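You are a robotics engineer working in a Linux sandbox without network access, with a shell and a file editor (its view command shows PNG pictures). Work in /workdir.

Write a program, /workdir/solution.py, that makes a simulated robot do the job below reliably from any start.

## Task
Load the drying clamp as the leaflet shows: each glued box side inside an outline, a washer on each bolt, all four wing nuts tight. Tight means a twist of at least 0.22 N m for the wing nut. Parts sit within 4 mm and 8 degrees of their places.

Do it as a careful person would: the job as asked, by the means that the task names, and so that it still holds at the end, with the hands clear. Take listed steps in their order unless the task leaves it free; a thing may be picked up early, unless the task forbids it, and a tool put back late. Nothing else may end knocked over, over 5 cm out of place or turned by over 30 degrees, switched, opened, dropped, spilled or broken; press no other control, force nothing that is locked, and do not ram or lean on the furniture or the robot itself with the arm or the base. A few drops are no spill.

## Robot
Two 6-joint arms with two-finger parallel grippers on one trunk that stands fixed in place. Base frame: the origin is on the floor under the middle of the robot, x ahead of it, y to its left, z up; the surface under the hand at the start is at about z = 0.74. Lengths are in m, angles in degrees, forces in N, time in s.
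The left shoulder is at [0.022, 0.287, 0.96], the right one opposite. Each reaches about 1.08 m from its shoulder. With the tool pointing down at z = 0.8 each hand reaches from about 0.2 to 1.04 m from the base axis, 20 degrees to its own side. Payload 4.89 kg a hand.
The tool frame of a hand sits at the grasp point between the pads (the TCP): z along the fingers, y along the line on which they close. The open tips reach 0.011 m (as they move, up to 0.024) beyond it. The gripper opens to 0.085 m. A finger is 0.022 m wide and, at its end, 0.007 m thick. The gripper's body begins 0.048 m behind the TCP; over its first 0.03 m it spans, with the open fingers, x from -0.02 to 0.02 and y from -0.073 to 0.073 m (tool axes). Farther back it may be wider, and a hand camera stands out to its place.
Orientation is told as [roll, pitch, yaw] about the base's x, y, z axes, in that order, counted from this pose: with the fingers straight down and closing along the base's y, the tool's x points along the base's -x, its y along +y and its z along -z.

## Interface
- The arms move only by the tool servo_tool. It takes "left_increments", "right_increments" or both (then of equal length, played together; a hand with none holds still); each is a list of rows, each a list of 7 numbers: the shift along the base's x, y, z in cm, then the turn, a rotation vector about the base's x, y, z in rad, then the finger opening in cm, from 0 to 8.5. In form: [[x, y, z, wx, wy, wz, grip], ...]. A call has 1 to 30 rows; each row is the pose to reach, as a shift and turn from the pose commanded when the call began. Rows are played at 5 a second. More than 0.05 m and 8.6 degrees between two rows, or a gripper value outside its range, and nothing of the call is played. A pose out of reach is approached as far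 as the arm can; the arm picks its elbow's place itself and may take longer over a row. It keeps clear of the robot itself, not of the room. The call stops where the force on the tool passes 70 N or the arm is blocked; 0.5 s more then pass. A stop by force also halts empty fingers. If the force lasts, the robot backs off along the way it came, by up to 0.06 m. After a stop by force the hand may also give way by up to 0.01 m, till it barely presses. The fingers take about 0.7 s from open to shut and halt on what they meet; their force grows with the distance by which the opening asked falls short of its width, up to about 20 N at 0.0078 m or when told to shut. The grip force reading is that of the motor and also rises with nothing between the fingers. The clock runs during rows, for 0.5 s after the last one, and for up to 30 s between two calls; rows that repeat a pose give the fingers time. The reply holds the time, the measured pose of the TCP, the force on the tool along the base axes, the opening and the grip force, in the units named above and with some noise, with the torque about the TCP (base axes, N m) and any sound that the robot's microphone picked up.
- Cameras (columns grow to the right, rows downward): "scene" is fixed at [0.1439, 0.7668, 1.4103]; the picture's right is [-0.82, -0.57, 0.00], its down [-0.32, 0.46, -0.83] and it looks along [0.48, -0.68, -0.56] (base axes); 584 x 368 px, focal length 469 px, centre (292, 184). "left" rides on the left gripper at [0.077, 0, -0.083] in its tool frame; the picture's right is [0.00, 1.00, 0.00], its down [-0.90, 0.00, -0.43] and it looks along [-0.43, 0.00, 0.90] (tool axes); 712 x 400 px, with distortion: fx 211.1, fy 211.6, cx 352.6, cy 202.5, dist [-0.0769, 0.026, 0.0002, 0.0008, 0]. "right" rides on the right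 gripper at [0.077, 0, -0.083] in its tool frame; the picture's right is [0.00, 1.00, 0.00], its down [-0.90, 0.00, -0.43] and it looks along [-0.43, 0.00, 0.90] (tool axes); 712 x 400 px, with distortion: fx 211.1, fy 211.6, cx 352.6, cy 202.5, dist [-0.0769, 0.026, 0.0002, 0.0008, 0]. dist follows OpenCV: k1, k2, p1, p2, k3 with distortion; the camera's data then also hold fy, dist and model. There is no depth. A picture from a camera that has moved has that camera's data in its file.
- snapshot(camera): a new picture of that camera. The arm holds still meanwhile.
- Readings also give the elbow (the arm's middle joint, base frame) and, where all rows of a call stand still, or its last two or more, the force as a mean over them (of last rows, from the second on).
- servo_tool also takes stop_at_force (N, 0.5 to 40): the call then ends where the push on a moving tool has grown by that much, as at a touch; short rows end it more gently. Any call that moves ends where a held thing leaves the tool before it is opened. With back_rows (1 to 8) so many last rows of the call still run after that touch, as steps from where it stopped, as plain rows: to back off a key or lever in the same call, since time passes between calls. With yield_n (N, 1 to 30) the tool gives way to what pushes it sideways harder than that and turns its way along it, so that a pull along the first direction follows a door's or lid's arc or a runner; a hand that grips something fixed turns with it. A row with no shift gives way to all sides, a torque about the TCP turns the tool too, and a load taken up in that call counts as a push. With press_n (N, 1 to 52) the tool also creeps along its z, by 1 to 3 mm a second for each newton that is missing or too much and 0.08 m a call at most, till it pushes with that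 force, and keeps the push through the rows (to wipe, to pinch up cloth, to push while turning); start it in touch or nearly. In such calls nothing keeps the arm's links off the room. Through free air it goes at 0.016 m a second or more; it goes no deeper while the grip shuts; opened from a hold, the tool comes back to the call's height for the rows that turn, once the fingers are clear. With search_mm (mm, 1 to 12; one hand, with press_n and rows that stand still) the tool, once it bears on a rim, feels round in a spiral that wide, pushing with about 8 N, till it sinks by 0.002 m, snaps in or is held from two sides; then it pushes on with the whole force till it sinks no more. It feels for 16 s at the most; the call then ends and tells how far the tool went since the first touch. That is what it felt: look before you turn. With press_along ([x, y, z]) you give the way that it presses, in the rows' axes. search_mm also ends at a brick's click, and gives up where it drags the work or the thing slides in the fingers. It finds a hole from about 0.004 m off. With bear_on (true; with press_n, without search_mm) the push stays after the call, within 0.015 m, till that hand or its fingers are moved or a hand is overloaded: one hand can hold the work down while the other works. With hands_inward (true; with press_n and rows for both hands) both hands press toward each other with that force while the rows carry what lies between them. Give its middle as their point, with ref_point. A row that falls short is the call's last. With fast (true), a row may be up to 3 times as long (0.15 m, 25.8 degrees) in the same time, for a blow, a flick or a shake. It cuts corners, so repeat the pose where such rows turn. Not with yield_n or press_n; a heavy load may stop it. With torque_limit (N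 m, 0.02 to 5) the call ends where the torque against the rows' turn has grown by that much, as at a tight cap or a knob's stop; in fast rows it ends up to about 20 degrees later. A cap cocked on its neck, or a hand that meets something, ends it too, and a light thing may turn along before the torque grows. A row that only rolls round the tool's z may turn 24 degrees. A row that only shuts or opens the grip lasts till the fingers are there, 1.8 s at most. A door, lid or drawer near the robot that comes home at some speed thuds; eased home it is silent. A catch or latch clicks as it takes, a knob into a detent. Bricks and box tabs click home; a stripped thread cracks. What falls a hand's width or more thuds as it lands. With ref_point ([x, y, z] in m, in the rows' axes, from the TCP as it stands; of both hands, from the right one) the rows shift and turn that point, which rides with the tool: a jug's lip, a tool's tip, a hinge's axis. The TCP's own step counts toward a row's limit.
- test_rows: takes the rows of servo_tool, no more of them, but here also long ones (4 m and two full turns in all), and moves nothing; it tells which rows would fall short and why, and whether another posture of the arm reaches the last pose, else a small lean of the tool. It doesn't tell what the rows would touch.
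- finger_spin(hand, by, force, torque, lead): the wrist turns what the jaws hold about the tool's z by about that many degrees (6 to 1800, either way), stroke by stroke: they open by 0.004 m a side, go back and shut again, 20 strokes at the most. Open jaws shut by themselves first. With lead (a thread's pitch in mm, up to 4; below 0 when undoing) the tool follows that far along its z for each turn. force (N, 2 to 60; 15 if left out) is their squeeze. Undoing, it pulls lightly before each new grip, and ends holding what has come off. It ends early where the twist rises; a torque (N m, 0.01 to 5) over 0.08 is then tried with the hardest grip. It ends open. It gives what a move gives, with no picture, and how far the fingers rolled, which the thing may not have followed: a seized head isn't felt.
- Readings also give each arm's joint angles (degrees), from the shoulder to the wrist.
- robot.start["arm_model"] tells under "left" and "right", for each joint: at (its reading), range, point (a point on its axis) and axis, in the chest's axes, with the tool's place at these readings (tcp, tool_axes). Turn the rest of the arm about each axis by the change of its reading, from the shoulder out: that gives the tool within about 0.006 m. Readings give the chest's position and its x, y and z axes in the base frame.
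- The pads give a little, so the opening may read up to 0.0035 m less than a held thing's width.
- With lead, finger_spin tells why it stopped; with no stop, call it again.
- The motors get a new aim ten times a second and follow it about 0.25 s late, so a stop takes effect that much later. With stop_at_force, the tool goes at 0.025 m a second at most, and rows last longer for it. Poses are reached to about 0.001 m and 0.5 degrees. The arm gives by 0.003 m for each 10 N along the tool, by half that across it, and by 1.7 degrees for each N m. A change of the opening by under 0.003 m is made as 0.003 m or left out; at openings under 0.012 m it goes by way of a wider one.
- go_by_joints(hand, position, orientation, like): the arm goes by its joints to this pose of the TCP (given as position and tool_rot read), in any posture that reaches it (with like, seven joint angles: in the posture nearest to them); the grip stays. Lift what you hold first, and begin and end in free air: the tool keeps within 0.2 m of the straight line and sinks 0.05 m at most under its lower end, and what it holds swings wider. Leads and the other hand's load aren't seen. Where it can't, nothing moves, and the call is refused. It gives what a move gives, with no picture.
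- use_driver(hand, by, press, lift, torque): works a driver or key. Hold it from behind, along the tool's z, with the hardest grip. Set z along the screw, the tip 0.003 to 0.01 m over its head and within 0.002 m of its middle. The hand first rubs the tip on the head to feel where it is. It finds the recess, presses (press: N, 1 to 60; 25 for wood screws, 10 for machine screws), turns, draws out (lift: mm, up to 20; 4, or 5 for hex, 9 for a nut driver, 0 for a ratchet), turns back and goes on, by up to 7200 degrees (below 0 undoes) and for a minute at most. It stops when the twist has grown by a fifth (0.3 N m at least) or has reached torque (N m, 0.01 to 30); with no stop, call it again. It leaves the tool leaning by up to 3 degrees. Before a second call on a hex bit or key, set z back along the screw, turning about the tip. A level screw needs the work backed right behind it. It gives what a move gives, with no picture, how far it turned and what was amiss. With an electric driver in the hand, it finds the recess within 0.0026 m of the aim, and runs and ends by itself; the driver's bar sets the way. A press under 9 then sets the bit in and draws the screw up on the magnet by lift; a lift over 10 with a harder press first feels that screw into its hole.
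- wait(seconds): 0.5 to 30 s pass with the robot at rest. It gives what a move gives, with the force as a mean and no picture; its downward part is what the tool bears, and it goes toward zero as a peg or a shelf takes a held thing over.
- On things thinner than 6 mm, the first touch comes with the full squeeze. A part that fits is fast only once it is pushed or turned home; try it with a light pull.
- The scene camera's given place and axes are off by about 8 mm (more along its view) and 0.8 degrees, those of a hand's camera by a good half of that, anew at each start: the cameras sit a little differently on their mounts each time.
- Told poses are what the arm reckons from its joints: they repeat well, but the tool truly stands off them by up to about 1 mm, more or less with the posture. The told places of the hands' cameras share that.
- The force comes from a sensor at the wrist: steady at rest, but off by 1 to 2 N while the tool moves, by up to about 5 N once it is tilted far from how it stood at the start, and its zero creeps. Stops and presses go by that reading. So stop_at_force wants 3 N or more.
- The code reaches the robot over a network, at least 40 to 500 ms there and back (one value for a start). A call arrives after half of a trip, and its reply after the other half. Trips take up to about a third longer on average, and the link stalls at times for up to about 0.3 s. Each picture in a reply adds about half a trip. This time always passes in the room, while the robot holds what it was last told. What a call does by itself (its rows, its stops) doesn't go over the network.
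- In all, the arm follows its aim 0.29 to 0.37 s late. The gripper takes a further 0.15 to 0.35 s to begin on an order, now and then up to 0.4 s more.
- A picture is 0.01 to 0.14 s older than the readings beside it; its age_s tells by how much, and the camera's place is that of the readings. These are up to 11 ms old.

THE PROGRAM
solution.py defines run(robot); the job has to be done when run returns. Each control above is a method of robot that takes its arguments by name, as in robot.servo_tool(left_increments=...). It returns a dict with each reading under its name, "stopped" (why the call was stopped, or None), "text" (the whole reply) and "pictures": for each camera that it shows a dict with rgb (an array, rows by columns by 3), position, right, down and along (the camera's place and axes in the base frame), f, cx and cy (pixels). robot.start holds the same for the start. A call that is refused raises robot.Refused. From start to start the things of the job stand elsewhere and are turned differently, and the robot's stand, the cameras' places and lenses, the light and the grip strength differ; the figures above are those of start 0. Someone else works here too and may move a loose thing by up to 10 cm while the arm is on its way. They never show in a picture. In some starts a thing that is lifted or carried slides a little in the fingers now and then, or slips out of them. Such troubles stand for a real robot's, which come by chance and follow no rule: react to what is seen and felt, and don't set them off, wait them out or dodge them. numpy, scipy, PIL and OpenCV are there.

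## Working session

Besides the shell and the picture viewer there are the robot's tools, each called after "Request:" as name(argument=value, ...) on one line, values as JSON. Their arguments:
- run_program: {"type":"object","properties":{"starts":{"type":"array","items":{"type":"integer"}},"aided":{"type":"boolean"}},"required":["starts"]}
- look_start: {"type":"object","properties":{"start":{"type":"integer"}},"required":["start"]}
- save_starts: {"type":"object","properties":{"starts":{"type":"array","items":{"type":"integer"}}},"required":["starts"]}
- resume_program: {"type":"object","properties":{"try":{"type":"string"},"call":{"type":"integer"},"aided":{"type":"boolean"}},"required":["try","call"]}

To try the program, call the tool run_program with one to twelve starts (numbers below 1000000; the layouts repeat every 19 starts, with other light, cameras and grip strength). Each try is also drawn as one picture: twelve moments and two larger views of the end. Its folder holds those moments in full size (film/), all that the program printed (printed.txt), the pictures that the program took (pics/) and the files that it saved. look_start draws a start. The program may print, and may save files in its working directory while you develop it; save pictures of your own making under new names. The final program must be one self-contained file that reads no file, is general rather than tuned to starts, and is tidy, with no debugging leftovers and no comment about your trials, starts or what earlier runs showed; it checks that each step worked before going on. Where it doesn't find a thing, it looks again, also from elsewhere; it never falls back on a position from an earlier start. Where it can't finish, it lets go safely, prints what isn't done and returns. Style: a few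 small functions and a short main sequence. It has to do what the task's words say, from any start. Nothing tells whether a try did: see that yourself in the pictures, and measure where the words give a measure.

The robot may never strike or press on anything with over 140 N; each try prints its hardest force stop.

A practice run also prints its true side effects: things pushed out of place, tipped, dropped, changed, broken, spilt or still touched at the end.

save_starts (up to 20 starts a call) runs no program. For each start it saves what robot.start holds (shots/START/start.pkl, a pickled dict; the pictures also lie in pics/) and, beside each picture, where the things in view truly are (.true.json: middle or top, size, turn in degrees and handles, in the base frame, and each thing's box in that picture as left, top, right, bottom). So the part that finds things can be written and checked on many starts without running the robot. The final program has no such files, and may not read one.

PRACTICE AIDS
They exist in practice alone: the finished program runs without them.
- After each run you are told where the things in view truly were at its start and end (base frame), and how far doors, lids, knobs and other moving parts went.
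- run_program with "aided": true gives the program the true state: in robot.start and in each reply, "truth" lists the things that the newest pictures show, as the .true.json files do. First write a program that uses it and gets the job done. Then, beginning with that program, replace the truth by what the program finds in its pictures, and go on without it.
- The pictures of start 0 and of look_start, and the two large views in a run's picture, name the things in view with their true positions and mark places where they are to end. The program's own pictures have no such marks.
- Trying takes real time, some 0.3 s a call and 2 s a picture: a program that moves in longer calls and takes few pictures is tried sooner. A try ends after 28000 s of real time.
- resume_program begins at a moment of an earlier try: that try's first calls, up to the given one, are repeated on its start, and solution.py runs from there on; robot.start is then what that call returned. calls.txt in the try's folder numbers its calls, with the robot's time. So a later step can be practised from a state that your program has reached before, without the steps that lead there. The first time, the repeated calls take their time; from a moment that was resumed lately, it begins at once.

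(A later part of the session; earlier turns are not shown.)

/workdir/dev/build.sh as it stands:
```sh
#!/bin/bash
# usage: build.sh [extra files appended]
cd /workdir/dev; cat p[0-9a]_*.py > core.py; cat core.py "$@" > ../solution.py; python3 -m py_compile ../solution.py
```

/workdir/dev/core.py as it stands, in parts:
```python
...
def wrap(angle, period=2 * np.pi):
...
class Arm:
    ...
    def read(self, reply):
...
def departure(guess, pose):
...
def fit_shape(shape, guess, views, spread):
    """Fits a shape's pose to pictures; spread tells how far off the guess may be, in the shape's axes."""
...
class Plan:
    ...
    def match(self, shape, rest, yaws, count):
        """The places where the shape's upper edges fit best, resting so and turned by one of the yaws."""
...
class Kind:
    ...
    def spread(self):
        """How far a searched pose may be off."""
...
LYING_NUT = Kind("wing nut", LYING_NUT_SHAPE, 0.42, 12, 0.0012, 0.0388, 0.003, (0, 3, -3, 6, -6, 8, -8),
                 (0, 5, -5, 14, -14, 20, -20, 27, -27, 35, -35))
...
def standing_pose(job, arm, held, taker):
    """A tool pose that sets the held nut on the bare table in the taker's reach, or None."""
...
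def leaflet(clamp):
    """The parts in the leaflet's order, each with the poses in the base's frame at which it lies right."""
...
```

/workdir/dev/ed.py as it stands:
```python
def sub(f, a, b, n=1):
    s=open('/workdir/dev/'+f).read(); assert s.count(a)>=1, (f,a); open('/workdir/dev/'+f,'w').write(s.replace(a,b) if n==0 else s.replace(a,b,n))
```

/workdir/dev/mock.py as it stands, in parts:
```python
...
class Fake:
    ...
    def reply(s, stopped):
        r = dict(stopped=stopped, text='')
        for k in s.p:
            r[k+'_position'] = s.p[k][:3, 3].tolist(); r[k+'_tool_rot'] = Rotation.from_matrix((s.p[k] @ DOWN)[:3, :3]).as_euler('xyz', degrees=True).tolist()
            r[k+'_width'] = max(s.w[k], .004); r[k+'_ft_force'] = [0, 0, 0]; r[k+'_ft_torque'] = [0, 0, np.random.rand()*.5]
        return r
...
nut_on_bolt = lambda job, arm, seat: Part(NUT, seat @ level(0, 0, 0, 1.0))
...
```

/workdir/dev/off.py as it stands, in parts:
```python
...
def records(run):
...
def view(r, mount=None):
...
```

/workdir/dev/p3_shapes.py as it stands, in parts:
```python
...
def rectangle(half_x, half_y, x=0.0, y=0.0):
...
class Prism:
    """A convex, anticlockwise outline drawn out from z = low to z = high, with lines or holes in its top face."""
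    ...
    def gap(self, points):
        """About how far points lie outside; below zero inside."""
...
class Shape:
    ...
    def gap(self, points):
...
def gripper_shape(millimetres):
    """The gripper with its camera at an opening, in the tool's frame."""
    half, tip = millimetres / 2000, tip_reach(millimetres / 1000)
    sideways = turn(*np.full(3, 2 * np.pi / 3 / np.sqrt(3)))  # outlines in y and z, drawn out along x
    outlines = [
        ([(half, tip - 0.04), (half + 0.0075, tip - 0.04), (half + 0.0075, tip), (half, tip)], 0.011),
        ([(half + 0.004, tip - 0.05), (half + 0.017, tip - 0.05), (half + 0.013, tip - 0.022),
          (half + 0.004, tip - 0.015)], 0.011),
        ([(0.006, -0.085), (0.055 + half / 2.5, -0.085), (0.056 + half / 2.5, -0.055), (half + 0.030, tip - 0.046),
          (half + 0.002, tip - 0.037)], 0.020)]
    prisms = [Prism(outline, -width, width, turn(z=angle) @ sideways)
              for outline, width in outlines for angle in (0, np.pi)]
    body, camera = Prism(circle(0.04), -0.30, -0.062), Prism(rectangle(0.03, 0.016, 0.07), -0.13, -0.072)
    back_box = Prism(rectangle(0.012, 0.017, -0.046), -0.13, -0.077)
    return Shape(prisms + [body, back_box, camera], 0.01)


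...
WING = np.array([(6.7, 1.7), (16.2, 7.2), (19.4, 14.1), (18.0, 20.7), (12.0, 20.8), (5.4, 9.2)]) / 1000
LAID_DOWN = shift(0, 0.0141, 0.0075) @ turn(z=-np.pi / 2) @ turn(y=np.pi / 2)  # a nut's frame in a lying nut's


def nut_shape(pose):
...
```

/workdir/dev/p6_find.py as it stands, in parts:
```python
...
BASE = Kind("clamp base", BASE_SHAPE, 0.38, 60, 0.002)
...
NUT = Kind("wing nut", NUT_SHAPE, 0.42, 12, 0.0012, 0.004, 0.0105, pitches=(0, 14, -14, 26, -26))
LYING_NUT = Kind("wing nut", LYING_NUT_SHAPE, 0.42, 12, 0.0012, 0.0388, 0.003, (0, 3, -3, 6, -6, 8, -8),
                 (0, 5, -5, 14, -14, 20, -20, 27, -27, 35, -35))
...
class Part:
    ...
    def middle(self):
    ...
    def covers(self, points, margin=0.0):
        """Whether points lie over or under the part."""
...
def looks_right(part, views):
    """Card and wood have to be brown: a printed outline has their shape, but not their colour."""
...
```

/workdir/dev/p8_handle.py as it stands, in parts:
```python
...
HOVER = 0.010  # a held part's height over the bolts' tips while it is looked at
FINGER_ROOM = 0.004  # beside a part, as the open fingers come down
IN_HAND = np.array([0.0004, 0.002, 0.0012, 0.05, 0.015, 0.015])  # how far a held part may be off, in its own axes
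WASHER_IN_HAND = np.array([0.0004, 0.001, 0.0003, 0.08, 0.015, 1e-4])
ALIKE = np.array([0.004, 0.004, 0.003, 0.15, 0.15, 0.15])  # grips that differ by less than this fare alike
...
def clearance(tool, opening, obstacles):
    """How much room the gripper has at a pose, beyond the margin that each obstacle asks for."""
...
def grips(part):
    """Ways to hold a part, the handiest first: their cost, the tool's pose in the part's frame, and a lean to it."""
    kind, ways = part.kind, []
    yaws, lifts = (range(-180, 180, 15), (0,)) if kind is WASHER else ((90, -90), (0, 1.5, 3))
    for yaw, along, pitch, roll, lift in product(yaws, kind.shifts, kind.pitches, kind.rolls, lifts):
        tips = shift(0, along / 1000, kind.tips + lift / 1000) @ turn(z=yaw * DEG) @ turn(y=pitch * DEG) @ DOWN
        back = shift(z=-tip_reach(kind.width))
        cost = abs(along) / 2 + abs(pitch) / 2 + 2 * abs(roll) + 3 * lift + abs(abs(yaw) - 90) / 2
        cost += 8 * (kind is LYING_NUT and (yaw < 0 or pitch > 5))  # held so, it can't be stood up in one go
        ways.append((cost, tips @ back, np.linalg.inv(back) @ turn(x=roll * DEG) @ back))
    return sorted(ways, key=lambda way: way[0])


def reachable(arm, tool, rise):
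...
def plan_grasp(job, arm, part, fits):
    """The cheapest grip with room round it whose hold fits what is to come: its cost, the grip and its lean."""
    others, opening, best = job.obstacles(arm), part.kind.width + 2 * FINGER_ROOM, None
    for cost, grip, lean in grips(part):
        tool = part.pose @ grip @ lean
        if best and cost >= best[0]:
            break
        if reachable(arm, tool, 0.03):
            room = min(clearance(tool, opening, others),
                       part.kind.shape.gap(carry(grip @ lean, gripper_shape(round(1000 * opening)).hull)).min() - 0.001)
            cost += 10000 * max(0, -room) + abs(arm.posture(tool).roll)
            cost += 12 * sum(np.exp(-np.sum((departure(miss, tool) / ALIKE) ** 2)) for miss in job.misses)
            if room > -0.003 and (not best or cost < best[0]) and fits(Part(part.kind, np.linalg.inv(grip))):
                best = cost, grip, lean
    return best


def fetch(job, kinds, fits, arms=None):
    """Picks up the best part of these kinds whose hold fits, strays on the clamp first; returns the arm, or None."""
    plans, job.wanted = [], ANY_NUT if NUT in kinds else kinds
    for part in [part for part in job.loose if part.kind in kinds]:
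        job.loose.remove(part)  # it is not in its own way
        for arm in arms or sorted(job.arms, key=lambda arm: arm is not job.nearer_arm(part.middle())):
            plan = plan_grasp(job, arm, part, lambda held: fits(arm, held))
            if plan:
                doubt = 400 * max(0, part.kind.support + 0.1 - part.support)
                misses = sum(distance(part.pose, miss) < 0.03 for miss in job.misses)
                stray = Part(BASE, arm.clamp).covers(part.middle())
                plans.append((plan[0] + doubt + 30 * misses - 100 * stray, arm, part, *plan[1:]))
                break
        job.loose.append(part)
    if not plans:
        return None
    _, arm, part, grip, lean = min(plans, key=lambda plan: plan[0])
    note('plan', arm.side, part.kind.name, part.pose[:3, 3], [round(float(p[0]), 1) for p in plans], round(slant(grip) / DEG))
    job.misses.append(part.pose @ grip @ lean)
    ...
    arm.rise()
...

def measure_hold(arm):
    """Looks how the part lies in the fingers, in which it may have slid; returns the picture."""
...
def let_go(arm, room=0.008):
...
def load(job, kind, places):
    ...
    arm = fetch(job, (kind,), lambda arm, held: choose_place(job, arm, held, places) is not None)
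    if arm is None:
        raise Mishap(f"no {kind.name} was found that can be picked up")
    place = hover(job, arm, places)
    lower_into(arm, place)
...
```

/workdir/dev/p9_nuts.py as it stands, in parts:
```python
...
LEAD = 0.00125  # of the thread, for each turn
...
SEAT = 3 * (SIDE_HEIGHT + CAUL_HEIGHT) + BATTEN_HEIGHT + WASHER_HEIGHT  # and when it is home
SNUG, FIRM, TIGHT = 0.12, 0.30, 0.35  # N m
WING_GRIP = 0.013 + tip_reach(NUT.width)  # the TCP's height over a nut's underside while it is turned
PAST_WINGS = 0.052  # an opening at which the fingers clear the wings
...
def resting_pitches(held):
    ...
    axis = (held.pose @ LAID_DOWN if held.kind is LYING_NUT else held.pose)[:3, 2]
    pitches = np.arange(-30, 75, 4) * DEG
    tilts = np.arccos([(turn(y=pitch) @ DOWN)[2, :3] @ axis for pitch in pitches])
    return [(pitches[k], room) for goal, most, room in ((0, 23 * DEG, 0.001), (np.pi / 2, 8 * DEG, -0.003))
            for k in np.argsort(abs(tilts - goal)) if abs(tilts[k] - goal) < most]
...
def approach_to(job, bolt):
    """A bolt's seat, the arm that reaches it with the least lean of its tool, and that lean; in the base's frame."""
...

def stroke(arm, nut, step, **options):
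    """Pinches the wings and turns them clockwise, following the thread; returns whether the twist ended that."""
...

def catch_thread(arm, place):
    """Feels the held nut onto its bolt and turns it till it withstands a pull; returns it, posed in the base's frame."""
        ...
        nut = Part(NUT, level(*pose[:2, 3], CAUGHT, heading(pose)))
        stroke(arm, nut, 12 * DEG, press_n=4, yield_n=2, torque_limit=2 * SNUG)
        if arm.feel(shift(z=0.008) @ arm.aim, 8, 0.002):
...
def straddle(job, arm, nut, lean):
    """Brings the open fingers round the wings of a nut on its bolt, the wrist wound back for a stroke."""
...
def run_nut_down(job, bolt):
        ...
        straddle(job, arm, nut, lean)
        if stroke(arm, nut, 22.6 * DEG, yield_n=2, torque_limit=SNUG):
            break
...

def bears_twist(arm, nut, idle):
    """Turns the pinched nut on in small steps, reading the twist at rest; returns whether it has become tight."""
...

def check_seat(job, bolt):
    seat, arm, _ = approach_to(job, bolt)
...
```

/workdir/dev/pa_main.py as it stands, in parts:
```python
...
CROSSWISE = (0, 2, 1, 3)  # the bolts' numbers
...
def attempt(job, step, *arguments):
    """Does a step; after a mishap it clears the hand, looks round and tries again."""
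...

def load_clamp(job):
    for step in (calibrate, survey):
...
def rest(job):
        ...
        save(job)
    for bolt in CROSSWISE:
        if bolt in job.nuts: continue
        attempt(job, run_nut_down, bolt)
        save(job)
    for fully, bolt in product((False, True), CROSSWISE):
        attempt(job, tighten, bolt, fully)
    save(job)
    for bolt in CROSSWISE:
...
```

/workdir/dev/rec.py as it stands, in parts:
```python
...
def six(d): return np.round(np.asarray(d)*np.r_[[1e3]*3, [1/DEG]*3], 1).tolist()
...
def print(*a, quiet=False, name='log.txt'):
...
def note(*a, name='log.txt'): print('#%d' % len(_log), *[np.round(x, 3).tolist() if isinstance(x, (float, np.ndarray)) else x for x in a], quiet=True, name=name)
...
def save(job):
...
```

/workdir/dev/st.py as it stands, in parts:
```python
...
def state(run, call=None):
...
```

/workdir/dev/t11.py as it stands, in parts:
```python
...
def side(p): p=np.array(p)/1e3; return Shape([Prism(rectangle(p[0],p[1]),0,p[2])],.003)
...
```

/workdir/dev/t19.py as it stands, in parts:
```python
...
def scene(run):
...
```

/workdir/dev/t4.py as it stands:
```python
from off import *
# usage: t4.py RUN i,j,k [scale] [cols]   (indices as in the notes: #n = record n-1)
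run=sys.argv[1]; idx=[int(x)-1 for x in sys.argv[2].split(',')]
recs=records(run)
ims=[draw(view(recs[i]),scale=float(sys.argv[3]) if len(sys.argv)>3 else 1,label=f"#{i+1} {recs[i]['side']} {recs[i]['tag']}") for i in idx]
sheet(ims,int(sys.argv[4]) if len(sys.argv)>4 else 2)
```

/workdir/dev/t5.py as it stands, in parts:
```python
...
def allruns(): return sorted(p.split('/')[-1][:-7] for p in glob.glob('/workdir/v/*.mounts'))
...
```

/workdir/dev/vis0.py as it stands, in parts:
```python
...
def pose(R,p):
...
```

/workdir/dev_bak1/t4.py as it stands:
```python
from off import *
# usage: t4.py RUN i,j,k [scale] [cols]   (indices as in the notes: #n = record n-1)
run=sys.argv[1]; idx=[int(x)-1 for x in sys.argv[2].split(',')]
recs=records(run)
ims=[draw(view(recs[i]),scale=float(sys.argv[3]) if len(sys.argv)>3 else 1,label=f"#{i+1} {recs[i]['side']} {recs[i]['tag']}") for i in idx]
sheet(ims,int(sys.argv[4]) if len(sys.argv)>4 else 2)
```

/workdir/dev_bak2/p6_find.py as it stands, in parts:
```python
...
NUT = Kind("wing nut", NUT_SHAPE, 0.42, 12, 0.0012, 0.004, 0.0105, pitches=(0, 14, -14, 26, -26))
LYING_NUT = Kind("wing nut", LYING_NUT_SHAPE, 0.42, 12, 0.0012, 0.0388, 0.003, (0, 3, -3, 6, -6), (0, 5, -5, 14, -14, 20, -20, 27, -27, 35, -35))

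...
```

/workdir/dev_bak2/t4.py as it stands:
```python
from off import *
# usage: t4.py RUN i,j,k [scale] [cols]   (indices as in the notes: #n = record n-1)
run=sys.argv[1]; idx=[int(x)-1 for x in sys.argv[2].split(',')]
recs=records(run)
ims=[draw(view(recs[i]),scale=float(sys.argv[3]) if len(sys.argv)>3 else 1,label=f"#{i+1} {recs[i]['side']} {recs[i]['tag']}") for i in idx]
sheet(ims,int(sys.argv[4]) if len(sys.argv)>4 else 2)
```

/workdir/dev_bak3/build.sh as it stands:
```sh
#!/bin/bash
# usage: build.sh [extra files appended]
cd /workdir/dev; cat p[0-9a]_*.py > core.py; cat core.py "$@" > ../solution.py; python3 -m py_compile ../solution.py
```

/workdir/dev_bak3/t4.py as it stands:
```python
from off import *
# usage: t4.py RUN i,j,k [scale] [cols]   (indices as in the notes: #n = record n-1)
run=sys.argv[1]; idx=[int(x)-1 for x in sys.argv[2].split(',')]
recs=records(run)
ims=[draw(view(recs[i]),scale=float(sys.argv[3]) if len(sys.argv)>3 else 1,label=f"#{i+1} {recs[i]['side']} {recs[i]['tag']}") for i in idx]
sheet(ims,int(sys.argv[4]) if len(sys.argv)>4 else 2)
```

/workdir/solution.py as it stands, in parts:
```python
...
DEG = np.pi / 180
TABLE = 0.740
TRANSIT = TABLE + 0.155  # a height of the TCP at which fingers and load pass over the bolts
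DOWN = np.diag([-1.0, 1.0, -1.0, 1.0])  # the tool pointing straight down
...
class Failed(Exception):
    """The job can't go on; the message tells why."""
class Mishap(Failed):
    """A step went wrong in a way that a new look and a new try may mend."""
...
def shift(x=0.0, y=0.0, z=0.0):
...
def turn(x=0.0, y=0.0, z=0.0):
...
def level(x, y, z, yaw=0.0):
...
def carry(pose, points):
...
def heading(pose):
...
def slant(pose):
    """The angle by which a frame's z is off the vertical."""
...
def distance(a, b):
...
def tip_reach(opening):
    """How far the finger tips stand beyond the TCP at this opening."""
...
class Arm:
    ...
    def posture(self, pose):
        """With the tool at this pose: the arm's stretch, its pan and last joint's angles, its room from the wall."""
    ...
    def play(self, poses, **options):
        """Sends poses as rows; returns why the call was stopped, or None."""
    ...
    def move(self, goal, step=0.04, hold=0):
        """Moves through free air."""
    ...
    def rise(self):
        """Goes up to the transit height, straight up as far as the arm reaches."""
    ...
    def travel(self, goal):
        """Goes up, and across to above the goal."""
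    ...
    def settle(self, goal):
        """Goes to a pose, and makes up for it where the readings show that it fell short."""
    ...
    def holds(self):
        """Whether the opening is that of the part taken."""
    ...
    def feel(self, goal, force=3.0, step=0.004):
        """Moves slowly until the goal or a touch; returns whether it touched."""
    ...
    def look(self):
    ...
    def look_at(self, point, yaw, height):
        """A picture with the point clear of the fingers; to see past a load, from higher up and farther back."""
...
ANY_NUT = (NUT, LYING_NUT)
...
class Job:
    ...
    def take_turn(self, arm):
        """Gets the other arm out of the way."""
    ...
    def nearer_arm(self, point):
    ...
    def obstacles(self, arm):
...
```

```bash
cd /workdir/runs; grep -h "profile [0-9]" 020_start*/log.txt | cut -d' ' -f3- | cut -c1-70 | paste - - ; for s in 52 53 54 55 56 57 60; do grep "twist\|stroke True" 020_start$s/log.txt | awk '/twist/{printf "%s ", $3} /stroke/{printf "| "} END {print ""}' | cut -c1-420; done; grep -c " rim " 020_start*/log.txt | tr '\n' ' '; grep -h -B3 "box side is not" 020_start*/log.txt | grep confirm | cut -c1-100
```

```text
0 [(0.0, 0.06), (1.1, 0.28), (2.5, 0.64)] 0.005	2 [(0.0, 0.04), (1.5, 0.07), (2.9, 0.08), (4.3, 0.08)] 0.004
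1 [(0.0, -0.02), (0.9, 0.37)] 0.004	3 [(0.0, -0.06), (1.0, 0.29), (2.2, 0.43)] 0.004
0 [(0.0, 0.13), (0.9, 0.35), (3.1, 0.5)] 0.005	2 [(0.0, -0.05), (1.3, 0.15), (2.5, 0.15), (4.9, 0.2)] 0.004
1 [(0.0, -0.05), (0.9, 0.23), (2.7, 0.5)] 0.005	3 [(0.0, 0.07), (0.9, 0.31), (2.5, 0.31), (4.1, 0.34)] 0.004
0 [(0.0, 0.04), (1.0, 0.3), (2.7, 0.47)] 0.005	2 [(0.0, -0.05), (1.2, 0.18), (2.6, 0.19), (4.2, 0.23)] 0.004
1 [(0.0, -0.11), (1.0, 0.23), (2.4, 0.48)] 0.005	3 [(0.0, 0.02), (1.0, 0.28), (2.4, 0.36)] 0.004
0 [(0.0, 0.01), (0.9, 0.14), (2.7, 0.4)] 0.004	2 [(0.0, -0.02), (1.2, 0.21), (2.0, 0.42)] 0.004
1 [(0.0, -0.09), (1.0, 0.25), (2.7, 0.42)] 0.005	3 [(0.0, -0.03), (0.7, 0.21), (2.7, 0.45)] 0.005
0 [(0.0, -0.02), (1.0, 0.31), (3.2, 0.48)] 0.004	2 [(0.0, 0.04), (0.7, 0.35), (2.6, 0.62)] 0.005
1 [(0.0, 0.05), (0.9, 0.32), (2.6, 0.59)] 0.005	3 [(0.0, 0.12), (0.9, 0.32), (2.9, 0.37)] 0.004
0 [(0.0, -0.05), (1.1, 0.28), (2.9, 0.43)] 0.005	2 [(0.0, -0.01), (1.1, 0.26), (2.4, 0.32), (4.5, 0.29)] 0.005
1 [(0.0, -0.09), (0.9, 0.23), (2.4, 0.47)] 0.005	3 [(0.0, 0.04), (1.0, 0.3), (2.3, 0.36), (3.8, 0.37)] 0.005
0 [(0.0, 0.15), (0.8, 0.37)] 0.004	2 [(0.0, -0.04), (1.3, 0.12), (3.6, 0.15), (4.9, 0.15)] 0.004
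1 [(0.0, -0.04), (0.7, 0.2), (2.4, 0.55)] 0.005	3 [(0.0, 0.07), (1.0, 0.32), (3.1, 0.36), (4.7, 0.35)] 0.004
| | | | | 0.21 0.19 0.21 0.19 0.23 0.23 0.23 0.23 0.24 0.24 0.25 0.25 0.28 0.25 0.27 | 0.28 0.33 0.28 0.31 0.33 0.3 0.32 0.29 0.32 0.33 0.63 | 0.2 0.22 0.23 0.23 0.23 0.26 0.24 0.23 0.25 0.23 0.25 0.25 0.25 0.26 0.26 | 0.26 0.29 0.31 0.3 0.32 0.32 0.32 0.34 0.35 0.31 0.28 0.33 0.34 0.36 | 0.24 0.24 0.29 0.25 0.29 0.26 0.25 0.28 0.24 0.27 0.29 0.32 0.31 0.31 0.36 | 0.23 0.24 0.25 0.27 0.31 0.27 0.29 0.25 0.29 0.29 0.3
| | | | | 0.14 0.26 0.32 0.3 0.32 0.33 0.33 0.35 0.36 | 0.22 0.25 0.25 0.28 0.25 0.36 | 0.27 0.28 0.27 0.27 0.32 0.32 0.36 | 0.23 0.27 0.31 0.29 0.35 
| | | | | 0.14 0.25 0.26 0.31 0.33 0.32 0.3 0.32 0.35 0.35 0.37 | 0.17 0.18 0.21 0.22 0.23 0.24 0.25 0.24 0.25 0.25 0.28 0.31 0.29 0.32 0.37 | 0.2 0.23 0.26 0.25 0.29 0.29 0.29 0.35 0.34 0.37 | 0.19 0.26 0.27 0.33 0.31 0.33 0.34 0.37 
| | | | | 0.12 0.2 0.21 0.22 0.25 0.26 0.29 0.29 0.28 0.27 0.29 0.31 0.43 | 0.43 | 0.14 0.23 0.26 0.27 0.26 0.25 0.27 0.25 0.29 0.29 0.3 0.3 0.3 0.32 0.33 | 0.41 | 0.17 0.21 0.21 0.22 0.23 0.24 0.22 0.25 0.27 0.26 0.26 0.25 0.27 0.26 0.39 
| | | | | 0.21 0.24 0.24 0.23 0.26 0.28 0.3 0.31 0.29 0.29 0.31 0.33 0.33 0.35 | 0.22 0.21 0.23 0.22 0.24 0.24 0.29 0.26 0.22 0.27 0.28 0.26 0.27 0.32 0.26 | 0.27 0.27 0.29 0.37 | 0.19 0.61 | 0.2 0.22 0.23 0.22 0.24 0.27 0.29 0.27 0.28 0.31 0.31 0.31 0.33 0.32 0.34 | 0.35 0.38 
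| | | | | 0.17 0.24 0.25 0.28 0.29 0.29 0.32 0.31 0.32 0.33 0.36 | 0.2 0.23 0.23 0.24 0.27 0.26 0.3 0.28 0.28 0.27 0.31 0.3 0.33 0.34 0.32 | 0.34 0.37 | 0.23 0.26 0.27 0.28 0.29 0.3 0.33 0.36 | 0.15 0.2 0.26 0.29 0.32 0.33 0.35 
| | | | | 0.18 0.28 0.31 0.31 0.32 0.35 | 0.22 0.25 0.24 0.24 0.25 0.25 0.24 0.27 0.28 0.27 0.28 0.27 0.33 0.3 0.31 | 0.32 0.33 0.36 | 0.23 0.25 0.26 0.27 0.29 0.27 0.32 0.31 0.34 0.36 | 0.21 0.27 0.27 0.27 0.31 0.32 0.37 
020_start49/log.txt:2 020_start50/log.txt:2 020_start51/log.txt:0 020_start52/log.txt:1 020_start53/log.txt:1 020_start54/log.txt:3 020_start55/log.txt:4 020_start56/log.txt:1 020_start57/log.txt:0 020_start58/log.txt:2 020_start59/log.txt:0 020_start60/log.txt:2 #21 confirm box side 0.751 0.751 1.0 [0.0, -0.2, -0.6, -1.2, 0.6, -0.1] 0.744
#22 confirm box side 0.351 0.046 1.0 [0.1, 0.0, 0.2, -1.0, 0.0, 0.0] 0.744
#41 confirm box side 0.799 0.799 1.0 [0.0, 0.2, -0.8, -0.0, 0.2, -0.0] 0.745
#42 confirm box side 0.428 0.034 1.0 [0.0, 0.0, -0.3, 0.0, 0.2, 0.0] 0.745
#51 confirm box side 0.849 0.849 1.0 [-0.8, 2.4, 6.5, -2.3, 0.5, -0.1] 0.753
#52 confirm box side 0.47 0.048 1.0 [-0.0, 0.4, 1.1, -0.4, 0.0, 0.1] 0.754
#57 confirm box side 0.868 0.868 1.0 [-0.8, 2.3, 5.6, -2.0, 0.2, -0.6] 0.752
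#58 confirm box side 0.593 0.398 1.0 [-0.4, 0.0, 0.3, 0.4, 0.6, -0.1] 0.753
#63 confirm box side 0.861 0.861 1.0 [-0.2, 0.1, -0.8, -1.1, -0.1, -0.1] 0.745
#64 confirm box side 0.384 0.016 1.0 [0.0, 0.0, -0.0, -0.4, -0.0, 0.0] 0.745
```

```bash
cd /workdir/runs; grep -l "#58 confirm box side 0.593" 020_start*/log.txt;  grep -l "#52 confirm box side 0.47" 020_start*/log.txt; f=$(grep -l "#58 confirm box side 0.593" 020_start*/log.txt); grep -B4 -A22 "#58 confirm box side 0.593" $f | cut -c1-140; cd ../dev; python3 t4.py $(basename $(dirname $f)) 57,58 1 2
```

```text
020_start59/log.txt
020_start58/log.txt
#56 lies box side 0.645 1.0 [-0.1, 0.4, -0.2, -0.5, -0.4, 0.5]
--- saved at call 233 stack 7 0
#56 plan right box side [0.606, -0.191, 0.747] [8.8] 0
#57 confirm box side 0.868 0.868 1.0 [-0.8, 2.3, 5.6, -2.0, 0.2, -0.6] 0.752
#58 confirm box side 0.593 0.398 1.0 [-0.4, 0.0, 0.3, 0.4, 0.6, -0.1] 0.753
Mishap: a box side is not where it was.
#63 found box side [0.606, -0.19, 0.746] 90 1 0.623 False
#63 plan right box side [0.606, -0.19, 0.746] [43.9] 0
#64 confirm box side 0.727 0.727 1.0 [-0.8, -0.9, 3.7, 3.8, 0.9, 0.5] 0.749
#65 confirm box side 0.64 0.68 1.0 [0.7, 0.7, -3.3, -4.0, -0.5, -0.8] 0.746
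#65 picked box side short -0.249 width 48.0 [1.2, 0.3, 0.8]
#66 hold box side [0.69, 0.69, 0.61, 0.69] 0.897 [0.8, 0.5, -0.2, -0.3, 0.2, -0.3] 48.0
#66 clamp 0.653 0.731 [0.6, -0.2] 0.0
#66 put box side 2.794 [0.7, 0.3, 1.9]
#68 lies box side 0.693 1.0 [0.2, -0.6, -0.2, 0.0, -0.3, 0.2]
--- saved at call 278 stack 8 0
#68 plan left caul [0.829, 0.41, 0.746] [0.1] 0
#69 confirm caul 0.911 0.911 1.0 [0.1, -0.2, -0.2, 0.2, -0.0, -0.0] 0.746
#70 confirm caul 0.884 0.851 0.855 [0.0, -0.0, 0.1, 0.1, -0.1, -0.0] 0.746
#70 picked caul short -2.587 width 12.1 [0.7, 0.3, -0.3]
#71 hold caul [0.76, 0.76, 0.76, 0.76] 0.643 [0.8, 0.2, -0.0, 0.2, 0.3, -0.1] 12.1
#71 clamp 0.847 0.274 [-0.0, 0.2] 0.1
#71 over [0.0, 0.0] [0.5, -0.1, -1.0]
#71 put caul 0.563 [0.1, 0.3, 0.1]
#73 lies caul 0.731 0.984 [0.2, -0.2, 0.5, 0.0, -0.1, 0.1]
--- saved at call 304 stack 9 0
#73 plan left batten [0.813, 0.221, 0.745] [0.1, 0.1] 0
```

View /workdir/v/a.png

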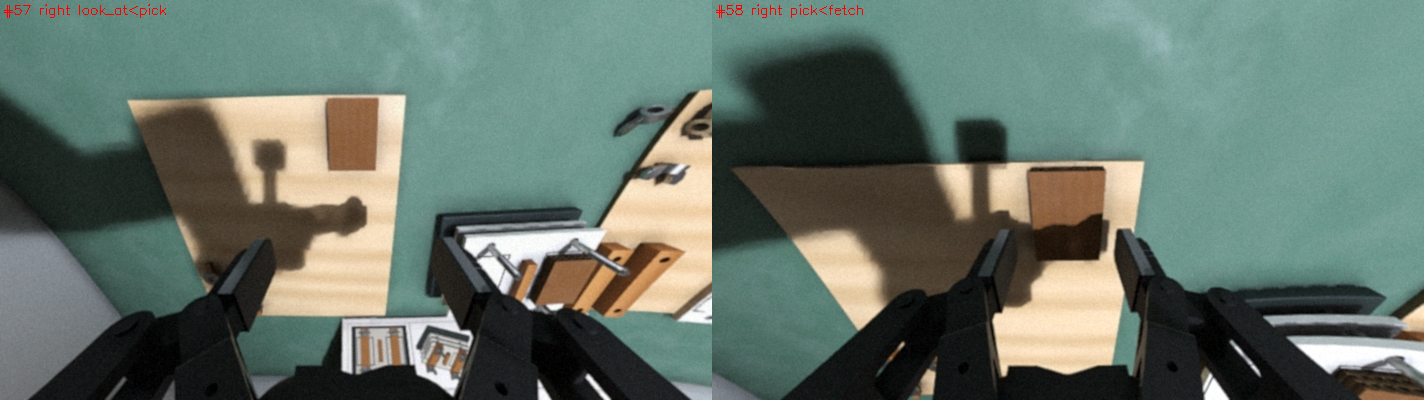

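```bash
cd /workdir/dev; cat > t38.py <<'EOF'
from st import *
import re
out=[]
for s in range(49,61)[int(sys.argv[1])::2]:
    run=f'020_start{s}'; R=records(run); L=open(f'../runs/{run}/log.txt').read().split('\n')
    for i,l in enumerate(L):
        m=re.match(r'--- saved at call (\d+)',l)
        if not m: continue
        plan=[x for x in L[i+1:i+5] if ' plan ' in x]
        if not plan: continue
        n=int(plan[0].split()[0][1:])
        if n+1>=len(R) or not R[n+1]['tag'].startswith('pick'): continue
        job=state(run,int(m[1])); p=np.array(eval(re.search(r'\[.*?\]',plan[0])[0]))
        part=min(job.loose,key=lambda q:np.linalg.norm(q.pose[:3,3]-p)); k=part.kind
        V=[view(R[n]),view(R[n+1])]
        a=fit_shape(k.shape,part.pose,V[:1],k.spread()); a=fit_shape(k.shape,a.pose,V,k.spread()/2)
        b=fit_shape(k.shape,part.pose,V,k.spread())
        d=core.six(departure(a.pose,b.pose))
        out.append((k.name,k is LYING_NUT,a.support,b.support,a.latest,b.latest))
        if abs(a.support-b.support)>.04 or max(map(abs,d[:3]))>.8 or min(b.support,b.latest+.05)<k.support: print(s,n,k.name,k is LYING_NUT,'%.2f/%.2f -> %.2f/%.2f'%(a.support,a.latest,b.support,b.latest),d)
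print(len(out), np.mean([o[2:] for o in out],0))
EOF
export OMP_NUM_THREADS=1 OPENBLAS_NUM_THREADS=1; (timeout 570 python3 t38.py 0 > /tmp/o0 2>&1 &  timeout 570 python3 t38.py 1 > /tmp/o1 2>&1; wait); cat /tmp/o0 /tmp/o1
```

```text
55 40 box side False 0.43/0.03 -> 0.38/0.21 [0.1, 2.8, -0.0, -0.8, -0.5, -0.1]
57 50 box side False 0.61/0.64 -> 0.72/0.68 [0.6, -2.9, -3.9, -2.3, 0.2, -0.2]
57 102 wing nut True 0.51/0.45 -> 0.50/0.49 [-0.1, -1.0, 0.6, -4.0, 0.9, -0.1]
57 112 wing nut True 0.57/0.46 -> 0.56/0.53 [-0.0, -0.9, 0.6, -4.1, 0.2, 0.3]
59 56 box side False 0.62/0.58 -> 0.73/0.79 [1.3, -1.2, -6.2, 1.5, -1.0, 0.3]
111 [0.74316038 0.74470687 0.71736321 0.72432973]
54 20 box side False 0.35/0.05 -> 0.36/0.07 [0.1, -0.0, 0.2, -0.4, -0.7, 0.1]
54 146 wing nut True 0.62/0.46 -> 0.62/0.52 [-0.1, -1.1, 0.1, -5.4, 0.6, 0.3]
58 50 box side False 0.41/0.05 -> 0.34/0.19 [1.1, -0.4, -6.2, -3.1, -1.5, -0.4]
60 62 box side False 0.38/0.02 -> 0.38/0.02 [0.0, 0.1, 0.2, 0.3, -0.1, 0.0]
60 153 wing nut True 0.57/0.49 -> 0.56/0.53 [-0.1, -1.3, 1.0, -5.2, 0.9, 0.1]
113 [0.74549948 0.74470388 0.7138274  0.71929771]
```

```bash
cd /workdir/dev; cat > /tmp/ed4.py <<'EOF'
from ed import sub
sub('p3_shapes.py', '''    back_box = Prism(rectangle(0.012, 0.017, -0.046), -0.13, -0.077)
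''', '''    back_box = Prism([(-0.034, -0.077), (-0.051, -0.077), (-0.058, -0.097), (-0.058, -0.13), (-0.034, -0.13)],
                     -0.017, 0.017, turn(x=np.pi / 2))
''')
sub('p9_nuts.py', '''    pitches = np.arange(-30, 75, 4) * DEG
''', '''    pitches = np.arange(-30, 71, 2) * DEG
''')
sub('p9_nuts.py', '''((0, 23 * DEG, 0.001), (np.pi / 2, 8 * DEG, -0.003))''', '''((0, 30 * DEG, 0.001), (np.pi / 2, 8 * DEG, -0.003))''')
sub('p8_handle.py', '''        back = shift(z=-tip_reach(kind.width))
''', '''        back = shift(z=-tip_reach(kind.width))
        if kind is LYING_NUT:
            wing_tips = carry(np.linalg.inv(tips @ turn(x=roll * DEG)), WING_TIPS)
            if wing_tips[:, 2].max() > -0.002 or abs(wing_tips[:, 0]).max() > 0.007:  # not well between the pads
                continue
''')
sub('p3_shapes.py', '''  # a nut's frame in a lying nut's
''', '''  # a nut's frame in a lying nut's
WING_TIPS = [(0.0194, 0, 0.0075), (-0.0194, 0, 0.0075)]  # of a lying nut
''')
sub('p6_find.py', '(0, 3, -3, 6, -6, 8, -8),', '(0, 3, -3, 6, -6),')
old = open('p8_handle.py').read()
a, b = old.index('def fetch('), old.index('def measure_hold(')
new = '''def misses_at(job, part):
    return sum(distance(part.pose, miss) < 0.03 for miss in job.misses)


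def forget_misses(job, part):
    job.misses = [miss for miss in job.misses if distance(part.pose, miss) > 0.03]


def fetch(job, kinds, fits, arms=None):
    """Picks up the best part of these kinds whose hold fits, strays on the clamp first; returns the arm, or None."""
    plans, job.wanted = [], ANY_NUT if NUT in kinds else kinds
    for part in [part for part in job.loose if part.kind in kinds and misses_at(job, part) < 2]:
        job.loose.remove(part)  # it is not in its own way
        for arm in arms or sorted(job.arms, key=lambda arm: arm is not job.nearer_arm(part.middle())):
            plan = plan_grasp(job, arm, part, lambda held: fits(arm, held))
            if plan:
                doubt = 400 * max(0, part.kind.support + 0.1 - part.support)
                stray = Part(BASE, arm.clamp).covers(part.middle())
                plans.append((plan[0] + doubt + 30 * misses_at(job, part) - 100 * stray, arm, part, *plan[1:]))
                break
        job.loose.append(part)
    if not plans:
        return None
    _, arm, part, grip, lean = min(plans, key=lambda plan: plan[0])
    note('plan', arm.side, part.kind.name, part.pose[:3, 3], [round(float(p[0]), 1) for p in plans], round(slant(grip) / DEG))
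    job.loose.remove(part)
    job.misses.append(part.pose @ grip @ lean)
    pick(job.take_turn(arm), part, grip, lean)
    forget_misses(job, part)
    arm.rise()
    return arm


def close_in(arm, part, tool, opening):
    """Brings the fingers to just over a pose beside a part, and the part's pose up to date from two pictures."""
    arm.opening = 0.085
    views = [arm.look_at(part.middle(), heading(tool @ DOWN), TRANSIT)]
    arm.opening = opening
    arm.travel(tool)
    if arm.feel(shift(z=0.03) @ tool, 6):
        raise Mishap(f"something is in the way over a {part.kind.name}")
    arm.play([arm.aim] * 2)
    views.append(arm.look())
    fit = fit_shape(part.kind.shape, part.pose, views, part.kind.spread())
    note('confirm', part.kind.name, fit.support, fit.latest, fit.in_view, six(departure(part.pose, fit.pose)), fit.pose[2, 3])
    if min(fit.support, fit.latest + 0.05) < part.kind.support - 0.05 or not looks_right(Part(part.kind, fit.pose), views):
        raise Mishap(f"a {part.kind.name} is not where it was")
    part.pose = fit.pose if slant(fit.pose) > 2.5 * DEG else level(*fit.pose[:3, 3], heading(fit.pose))


def pick(arm, part, grip, lean):
    kind = part.kind
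    close_in(arm, part, part.pose @ grip @ lean, kind.width + 2 * FINGER_ROOM)
    tool = part.pose @ grip @ lean
    arm.settle(shift(z=0.02) @ tool)
    if arm.feel(shift(z=-kind.sink) @ tool, step=0.003) and not kind.sink:
        arm.move(shift(z=0.001) @ arm.aim, hold=1)
    short = arm.pose[2, 3] - tool[2, 3]
    if short > 0.0045:
        note('short', short * 1e3, arm.force, arm.torque)
        raise Mishap(f"the fingers met something beside a {kind.name}")
    arm.grip(max(0.0, kind.width - 0.012))
    note('picked', kind.name, 'short', short * 1e3, 'width', arm.width * 1e3, arm.force)
    arm.held, arm.taken_at = Part(kind, np.linalg.inv(shift(z=short) @ grip)), arm.aim
    if not arm.holds():
        raise Mishap(f"the fingers missed a {kind.name}")


def plan_shove(job, arm, part):
    """Where shut fingers set in, and the step by which they push a part to where it has most room; or None."""
    kind, others, plans = part.kind, job.obstacles(arm), []
    points = carry(part.pose, kind.shape.hull)
    floor = points[:, 2].min()
    grip = level(*part.middle()[:2], floor + 0.003 + tip_reach(kind.width), heading(part.pose) + np.pi / 2) @ DOWN
    for yaw, flip in product(heading(grip) + np.arange(0, 360, 15) * DEG, (0, np.pi)):
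        way = level(*part.middle()[:2], floor + tip_reach(0), yaw)
        behind, step = ((points - way[:3, 3]) @ way[:3, 1]).min() - 0.011, SHOVE * way[:3, 1]
        moved = points[points[:, 2] > floor + 0.003] + step
        if min(other.kind.shape.gap(carry(np.linalg.inv(other.pose), moved)).min() for other in others) < 0.001:
            continue
        for height in np.arange(0.003, 0.0095, 0.001):
            tool = way @ level(0, behind, height, flip) @ DOWN
            if reachable(arm, tool, 0.03) and all(clearance(shift(*k * step) @ tool, 0, others) > 0 for k in (0, 0.5, 1)):
                room = [clearance(shift(*0.8 * step) @ grip @ turn(z=angle), kind.width + 2 * FINGER_ROOM, others)
                        for angle in (-0.5, 0, 0.5)]
                plans.append((sum(room) + 0.002 * abs(way[:3, 1] @ grip[:3, 1]) - 0.2 * height, tool, step))
                break
    return max(plans, key=lambda plan: plan[0])[1:] if plans else None


def shove(job, kinds):
    """Pushes a part that can't be picked up a little way clear of what hems it in; it then has to be found anew."""
    for part in sorted([part for part in job.loose if part.kind in kinds], key=lambda part: -part.support):
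        arm = job.nearer_arm(part.middle())
        job.loose.remove(part)
        forget_misses(job, part)
        plan = plan_shove(job, arm, part)
        if plan:
            tool, step = plan
            close_in(job.take_turn(arm), part, tool, 0.0)
            if arm.feel(tool, step=0.003):
                arm.move(shift(z=0.001) @ arm.aim, hold=1)
            stopped = arm.feel(shift(*step) @ arm.aim, 6, 0.003)
            note('shoved', part.pose[:3, 3], step * 1e3, (tool[2, 3] - tip_reach(0) - TABLE) * 1e3, (arm.pose - tool)[:3, 3] * 1e3, stopped, arm.force)
            arm.move(shift(*-0.1 * step) @ arm.aim, hold=1)
            return arm.rise()


'''
open('p8_handle.py', 'w').write(old[:a] + new + old[b:])
sub('p8_handle.py', '''FINGER_ROOM = 0.004  # beside a part, as the open fingers come down
''', '''FINGER_ROOM = 0.004  # beside a part, as the open fingers come down
SHOVE = 0.025  # how far the fingers push a part that is hemmed in
''')
sub('p8_handle.py', '''    if arm is None:
        raise Mishap(f"no {kind.name} was found that can be picked up")''', '''    if arm is None:
        shove(job, (kind,))
        raise Mishap(f"no {kind.name} was found that can be picked up")''')
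sub('p9_nuts.py', '''    if arm is None:
        raise Mishap("no wing nut was found''', '''    if arm is None:
        shove(job, ANY_NUT)
        raise Mishap("no wing nut was found''')

old = open('p9_nuts.py').read()
a, b = old.index('def stroke('), old.index('def catch_thread(')
new = '''def turn_nut(arm, nut, angles, **options):
    """Pinches the wings and turns them clockwise, following the thread; returns whether the twist ended that."""
    before, roll = arm.pose, arm.posture(arm.pose).roll
    arm.opening = 0.0
    stopped = arm.play([arm.aim @ level(0, 0, angle * LEAD / (2 * np.pi), angle) for angle in angles], **options)
    turned = roll - arm.posture(arm.pose).roll
    aside = arm.clamp[:3, :3].T @ (arm.pose - before)[:3, 3]  # giving way, the tool ends mirrored about the bolt
    nut.pose = shift(*aside[:2] / 2, -turned * LEAD / (2 * np.pi)) @ nut.pose @ turn(z=-turned)
    if options: note('stroke', bool(stopped), round(turned / DEG), arm.width * 1e3, (nut.pose[:3, 3] * 1e3).round(1), arm.force, arm.torque[2])
    if arm.width < NUT.width / 2:
        raise Mishap("the fingers lost a wing nut on its bolt")
    if stopped and "torque" not in stopped:
        raise Mishap(f"a wing nut's turn was stopped: {stopped}")
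    return stopped is not None


def stroke(arm, nut, step, **options):
    """Turns a nut as far as the wrist goes, giving way sideways; returns whether the twist ended that."""
    angle = min(arm.posture(arm.pose).roll + np.pi / 2, 27 * step)
    return turn_nut(arm, nut, np.linspace(0, angle, int(np.ceil(angle / step)) + 1), yield_n=2, **options)


'''
old = old[:a] + new + old[b:]
a, b = old.index('def bears_twist('), old.index('def check_seat(')
new = '''def make_snug(job, arm, nut, lean):
    for _ in range(8):
        straddle(job, arm, nut, lean)
        if stroke(arm, nut, 7 * DEG, torque_limit=SNUG):
            return
    raise Mishap("a wing nut turns on and on")


def make_tight(job, arm, nut, lean):
    """Turns the nut on in small steps, reading the twist at rest; returns whether it was tight from the first."""
    for grips_before in range(6):
        straddle(job, arm, nut, lean)
        arm.play([arm.aim] * 3)
        idle, step = arm.torque[2], 2
        arm.grip(0.0)
        for steps_before in range(18):
            turn_nut(arm, nut, [step * DEG] * 3)
            twist, at_once = arm.torque[2] - idle, grips_before == 0 and steps_before < 3
            note('twist', twist, step, idle, arm.width * 1e3, arm.force)
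            if twist > (STILL_TIGHT if at_once else TIGHT):
                return at_once
            step = 2 if at_once else np.clip(50 * (STILL_TIGHT - twist), 2, 6)
    raise Mishap("a wing nut turns on and on")


def tighten(job, bolt, way):
    """Goes to a bolt's nut and tightens it in this way; returns what that way tells."""
    seat, arm, lean = approach_to(job, bolt)
    nut = job.nuts.pop(bolt, None) or nut_on_bolt(job, arm, seat)
    if nut is None:
        raise Mishap("a wing nut is not seen on its bolt")
    note('tighten', bolt, way.__name__)
    outcome = way(job, arm, nut, lean)
    job.nuts[bolt] = nut
    let_go(arm, PAST_WINGS)
    return outcome


'''
open('p9_nuts.py', 'w').write(old[:a] + new + old[b:])
sub('p9_nuts.py', 'SNUG, FIRM, TIGHT = 0.12, 0.30, 0.35  # N m', 'SNUG, STILL_TIGHT, TIGHT = 0.12, 0.30, 0.35  # N m')
sub('p9_nuts.py', 'stroke(arm, nut, 12 * DEG, press_n=4, yield_n=2, torque_limit=2 * SNUG)', 'stroke(arm, nut, 12 * DEG, press_n=4, torque_limit=2 * SNUG)')
sub('p9_nuts.py', 'stroke(arm, nut, 22.6 * DEG, yield_n=2, torque_limit=SNUG)', 'stroke(arm, nut, 22.6 * DEG, torque_limit=SNUG)')
sub('pa_main.py', '''    for fully, bolt in product((False, True), CROSSWISE):
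        attempt(job, tighten, bolt, fully)
''', '''    for bolt in CROSSWISE:
        attempt(job, tighten, bolt, make_snug)
    save(job)
    tighten_all(job)
''')
sub('pa_main.py', '''def load_clamp(job):''', '''def tighten_all(job):
    """Goes round the nuts till all four are tight together: tightening one can ease another."""
    in_a_row = 0
    for bolt in 7 * CROSSWISE:
        in_a_row = in_a_row + 1 if attempt(job, tighten, bolt, make_tight) else 1
        if in_a_row == len(CROSSWISE):
            return
    raise Failed("the wing nuts don't stay tight")


def load_clamp(job):''')
EOF
PYTHONPATH=. python3 /tmp/ed4.py; ./build.sh rec.py eP.py; python3 lint.py ../solution.py | grep -v "unused local\|undefined self"; python3 mock.py; tail -3 /tmp/mock/log.txt; python3 t35.py | head -12
```

```text
undefined STATE in restore 1562
unused globals ['BRIGHT_LINE', 'DARK_LINE', '_look', 'restore', 'show', 'tool']
long lines [522, 569, 885, 1014, 1034, 1093, 1109, 1257, 1262, 1285, 1300, 1522, 1536, 1548, 1556, 1561, 1583]
19 dict_keys([])
Mishap: a wing nut turns on and on.
Mishap: a wing nut turns on and on.
Mishap: a wing nut turns on and on.
Mishap: a wing nut turns on and on.
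Mishap: a wing nut turns on and on.
#0 twist 0.163 2.0 0.055 4.0 [0, 0, 0]
#0 twist 0.072 6.0 0.055 4.0 [0, 0, 0]
#0 twist 0.367 6.0 0.055 4.0 [0, 0, 0]
0 0 0
    58 tilt 32 [5.4, 13.4, 17.4, 24.1, 97.6, 23.0] tcp 25.5
    62 tilt 28 [5.2, 12.3, 14.6, 17.9, 93.6, 15.6] tcp 24.4
    66 tilt 24 [5.0, 11.1, 11.8, 11.6, 89.1, 8.0] tcp 23.3
    70 tilt 20 [4.7, 9.9, 8.9, 5.2, 84.2, 0.4] tcp 22.0
    74 tilt 16 [4.4, 8.6, 6.0, -1.2, 78.9, -8.4] tcp 20.6
-1.5 0.7 -4.4
    58 tilt 28 [4.3, 12.3, 16.3, 23.0, 96.5, 21.9] tcp 24.4
    62 tilt 24 [4.0, 11.1, 13.5, 16.7, 92.4, 14.4] tcp 23.2
    66 tilt 20 [3.7, 9.8, 10.5, 10.3, 87.8, 6.7] tcp 22.0
    70 tilt 16 [3.4, 8.5, 7.6, 3.9, 82.9, -0.9] tcp 20.7
    74 tilt 12 [3.0, 7.2, 4.6, -2.5, 77.5, -9.8] tcp 19.2Traceback (most recent call last):
  File "/workdir/dev/mock.py", line 34, in <module>
    rest(job); profile(job)
    ~~~~^^^^^
  File "<string>", line 1490, in rest
  File "<string>", line 1468, in tighten_all
Failed: the wing nuts don't stay tight
```

```bash
cd /workdir/dev; sed -i "s/np.random.rand()\*.5\]/.4*(s.w[k]<.01)]/" mock.py; python3 mock.py; cat > t39.py <<'EOF'
from t19 import *
core.note=lambda *a:None
for run in allruns()[int(sys.argv[1])::2]:
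    job=scene(run); line=''; t=time.time()
    job.stack=[Part(k,p[0]) for k,p in leaflet(job.arms[0].clamp)]
    job.loose=[p for p in job.loose if p.kind in ANY_NUT and job.nearer_arm(p.middle()) is job.arms[0]][:4]
    for bolt in CROSSWISE:
        seat,taker,lean=approach_to(job,bolt)
        for again in range(3):
            plans=[]
            for part in list(job.loose):
                job.loose.remove(part)
                for arm in job.arms:
                    p=plan_grasp(job,arm,part,lambda held: standing_pose(job,arm,held,taker) is not None)
                    if p: plans.append((p[0],part,arm,p)); break
                job.loose.append(part)
            if plans:
                c,part,arm,p=min(plans,key=lambda p:p[0]); job.loose.remove(part); line+=' %s%s%.0f'%('L' if part.kind is LYING_NUT else 'U',arm.side[0],c)
                if c>11: line+='(room %.1f p%.0f)'%(1e3*clearance(part.pose@p[1]@p[2],part.kind.width+.008,job.obstacles(arm)),slant(p[1])/DEG)
                break
            part=job.loose.pop(0); t1=time.time(); s=plan_shove(job,job.arms[0],part)
            line+=' [shove %s]'%(s and 'h%.1f way %.0f vs span %.0fs'%((s[0][2,3]-tip_reach(0)-TABLE)*1e3,wrap(np.arctan2(s[1][1],s[1][0])-heading(part.pose))/DEG,time.time()-t1))
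            if s: part.pose=shift(*.8*s[1])@part.pose
            job.loose.append(part)
        job.nuts[bolt]=Part(NUT,seat@level(0,0,.001,1.0))
    print(run[9:],line,'%.0fs'%(time.time()-t),flush=True)
EOF
export OMP_NUM_THREADS=1 OPENBLAS_NUM_THREADS=1; (timeout 570 python3 t39.py 0 > /tmp/o0 2>&1 &  timeout 570 python3 t39.py 1 > /tmp/o1 2>&1; wait); cat /tmp/o0 /tmp/o1
```

```text
19 dict_keys([])
18  Ll1 Ll3 Ul5 Ul5 0s
20  Ll0 Ll1 Ul5 Ll50(room -2.7 p27) 13s
22  Ll2 Ll9 Ll20(room -0.5 p5) Ll23(room -1.1 p0) 12s
24  Ll0 Ll0 Ul5 Ll21(room -1.4 p5) 8s
26  Ll1 Ul5 Ll17(room 0.6 p14) Ll19(room -1.6 p5) 8s
28  Ll0 Ul5 Ll12(room -0.1 p5) Ll18(room 0.8 p14) 6s
30  Ll2 Ll2 Ll2 Ul5 1s
32  Ll2 Ul5 Ul5 Ll37(room -2.5 p5) 12s
34  Ll0 Ll2 Ul5 Ul5 0s
36  Ll2 Ul5 Ul5 Ll21(room -0.2 p20) 7s
19  Ll2 Ll3 Ll8 Ul14(room 1.4 p14) 1s
21  Ll1 Ul5 Ll8 Ll29(room -2.3 p0) 11s
23  Ul5 Ll6 Ll8 Ll40(room -1.4 p20) 17s
25  Ll1 Ll1 Ll1 Ul5 1s
27  Ll2 Ll2 Ll3 Ll11(room -0.7 p0) 4s
29  Ll0 Ll2 Ll2 Ll23(room 0.9 p27) 8s
31  Ll2 Ll2 Ll3 Ll36(room -2.9 p5) 15s
33  Ll0 Ll0 Ul5 Ll14(room 0.6 p5) 3s
35  Ll2 Ul5 Ll12(room -0.4 p0) Ll12(room 1.0 p5) 5s
```

```bash
cd /workdir/dev; cat > /tmp/ed5.py <<'EOF'
from ed import sub
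sub('p8_handle.py', '''    others, opening, best = job.obstacles(arm), part.kind.width + 2 * FINGER_ROOM, None
''', '''    others, opening, best = job.obstacles(arm), part.kind.width + 2 * FINGER_ROOM, None
    least = -0.001 if part.kind is LYING_NUT else -0.003
''')
sub('p8_handle.py', 'if room > -0.003 and (not best', 'if room > least and (not best')
EOF
PYTHONPATH=. python3 /tmp/ed5.py; ./build.sh rec.py eP.py; export OMP_NUM_THREADS=1 OPENBLAS_NUM_THREADS=1; (timeout 570 python3 t39.py 0 > /tmp/o0 2>&1 &  timeout 570 python3 t39.py 1 > /tmp/o1 2>&1; wait); cat /tmp/o0 /tmp/o1
```

```text
18  Ll1 Ll3 Ul5 Ul5 1s
20  Ll0 Ll1 Ul5 [shove h7.5 way 135 vs span 1s] Ll18(room 0.8 p5) 28s
22  Ll2 Ll9 Ll20(room -0.5 p5) [shove h7.0 way 30 vs span 1s] Ll3 30s
24  Ll0 Ll0 Ul5 [shove h6.5 way 45 vs span 1s] Ll9 24s
26  Ll1 Ul5 Ll17(room 0.6 p14) Ll48(room -0.8 p27) 15s
28  Ll0 Ul5 Ll12(room -0.1 p5) Ll18(room 0.8 p14) 5s
30  Ll2 Ll2 Ll2 Ul5 1s
32  Ll2 Ul5 Ul5 [shove None] [shove None] [shove None] 35s
34  Ll0 Ll2 Ul5 Ul5 0s
36  Ll2 Ul5 Ul5 Ll21(room -0.2 p20) 6s
19  Ll2 Ll3 Ll8 Ul14(room 1.4 p14) 2s
21  Ll1 Ul5 Ll8 [shove h3.1 way -150 vs span 1s] Ll10 21s
23  Ul5 Ll6 Ll8 Ll47(room -0.2 p35) 15s
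25  Ll1 Ll1 Ll1 Ul5 1s
27  Ll2 Ll2 Ll3 Ll11(room -0.7 p0) 3s
29  Ll0 Ll2 Ll2 Ll23(room 0.9 p27) 7s
31  Ll2 Ll2 Ll3 [shove h7.6 way 120 vs span 1s] Ll9 23s
33  Ll0 Ll0 Ul5 Ll14(room 0.6 p5) 3s
35  Ll2 Ul5 Ll12(room -0.4 p0) Ll12(room 1.0 p5) 4s
```

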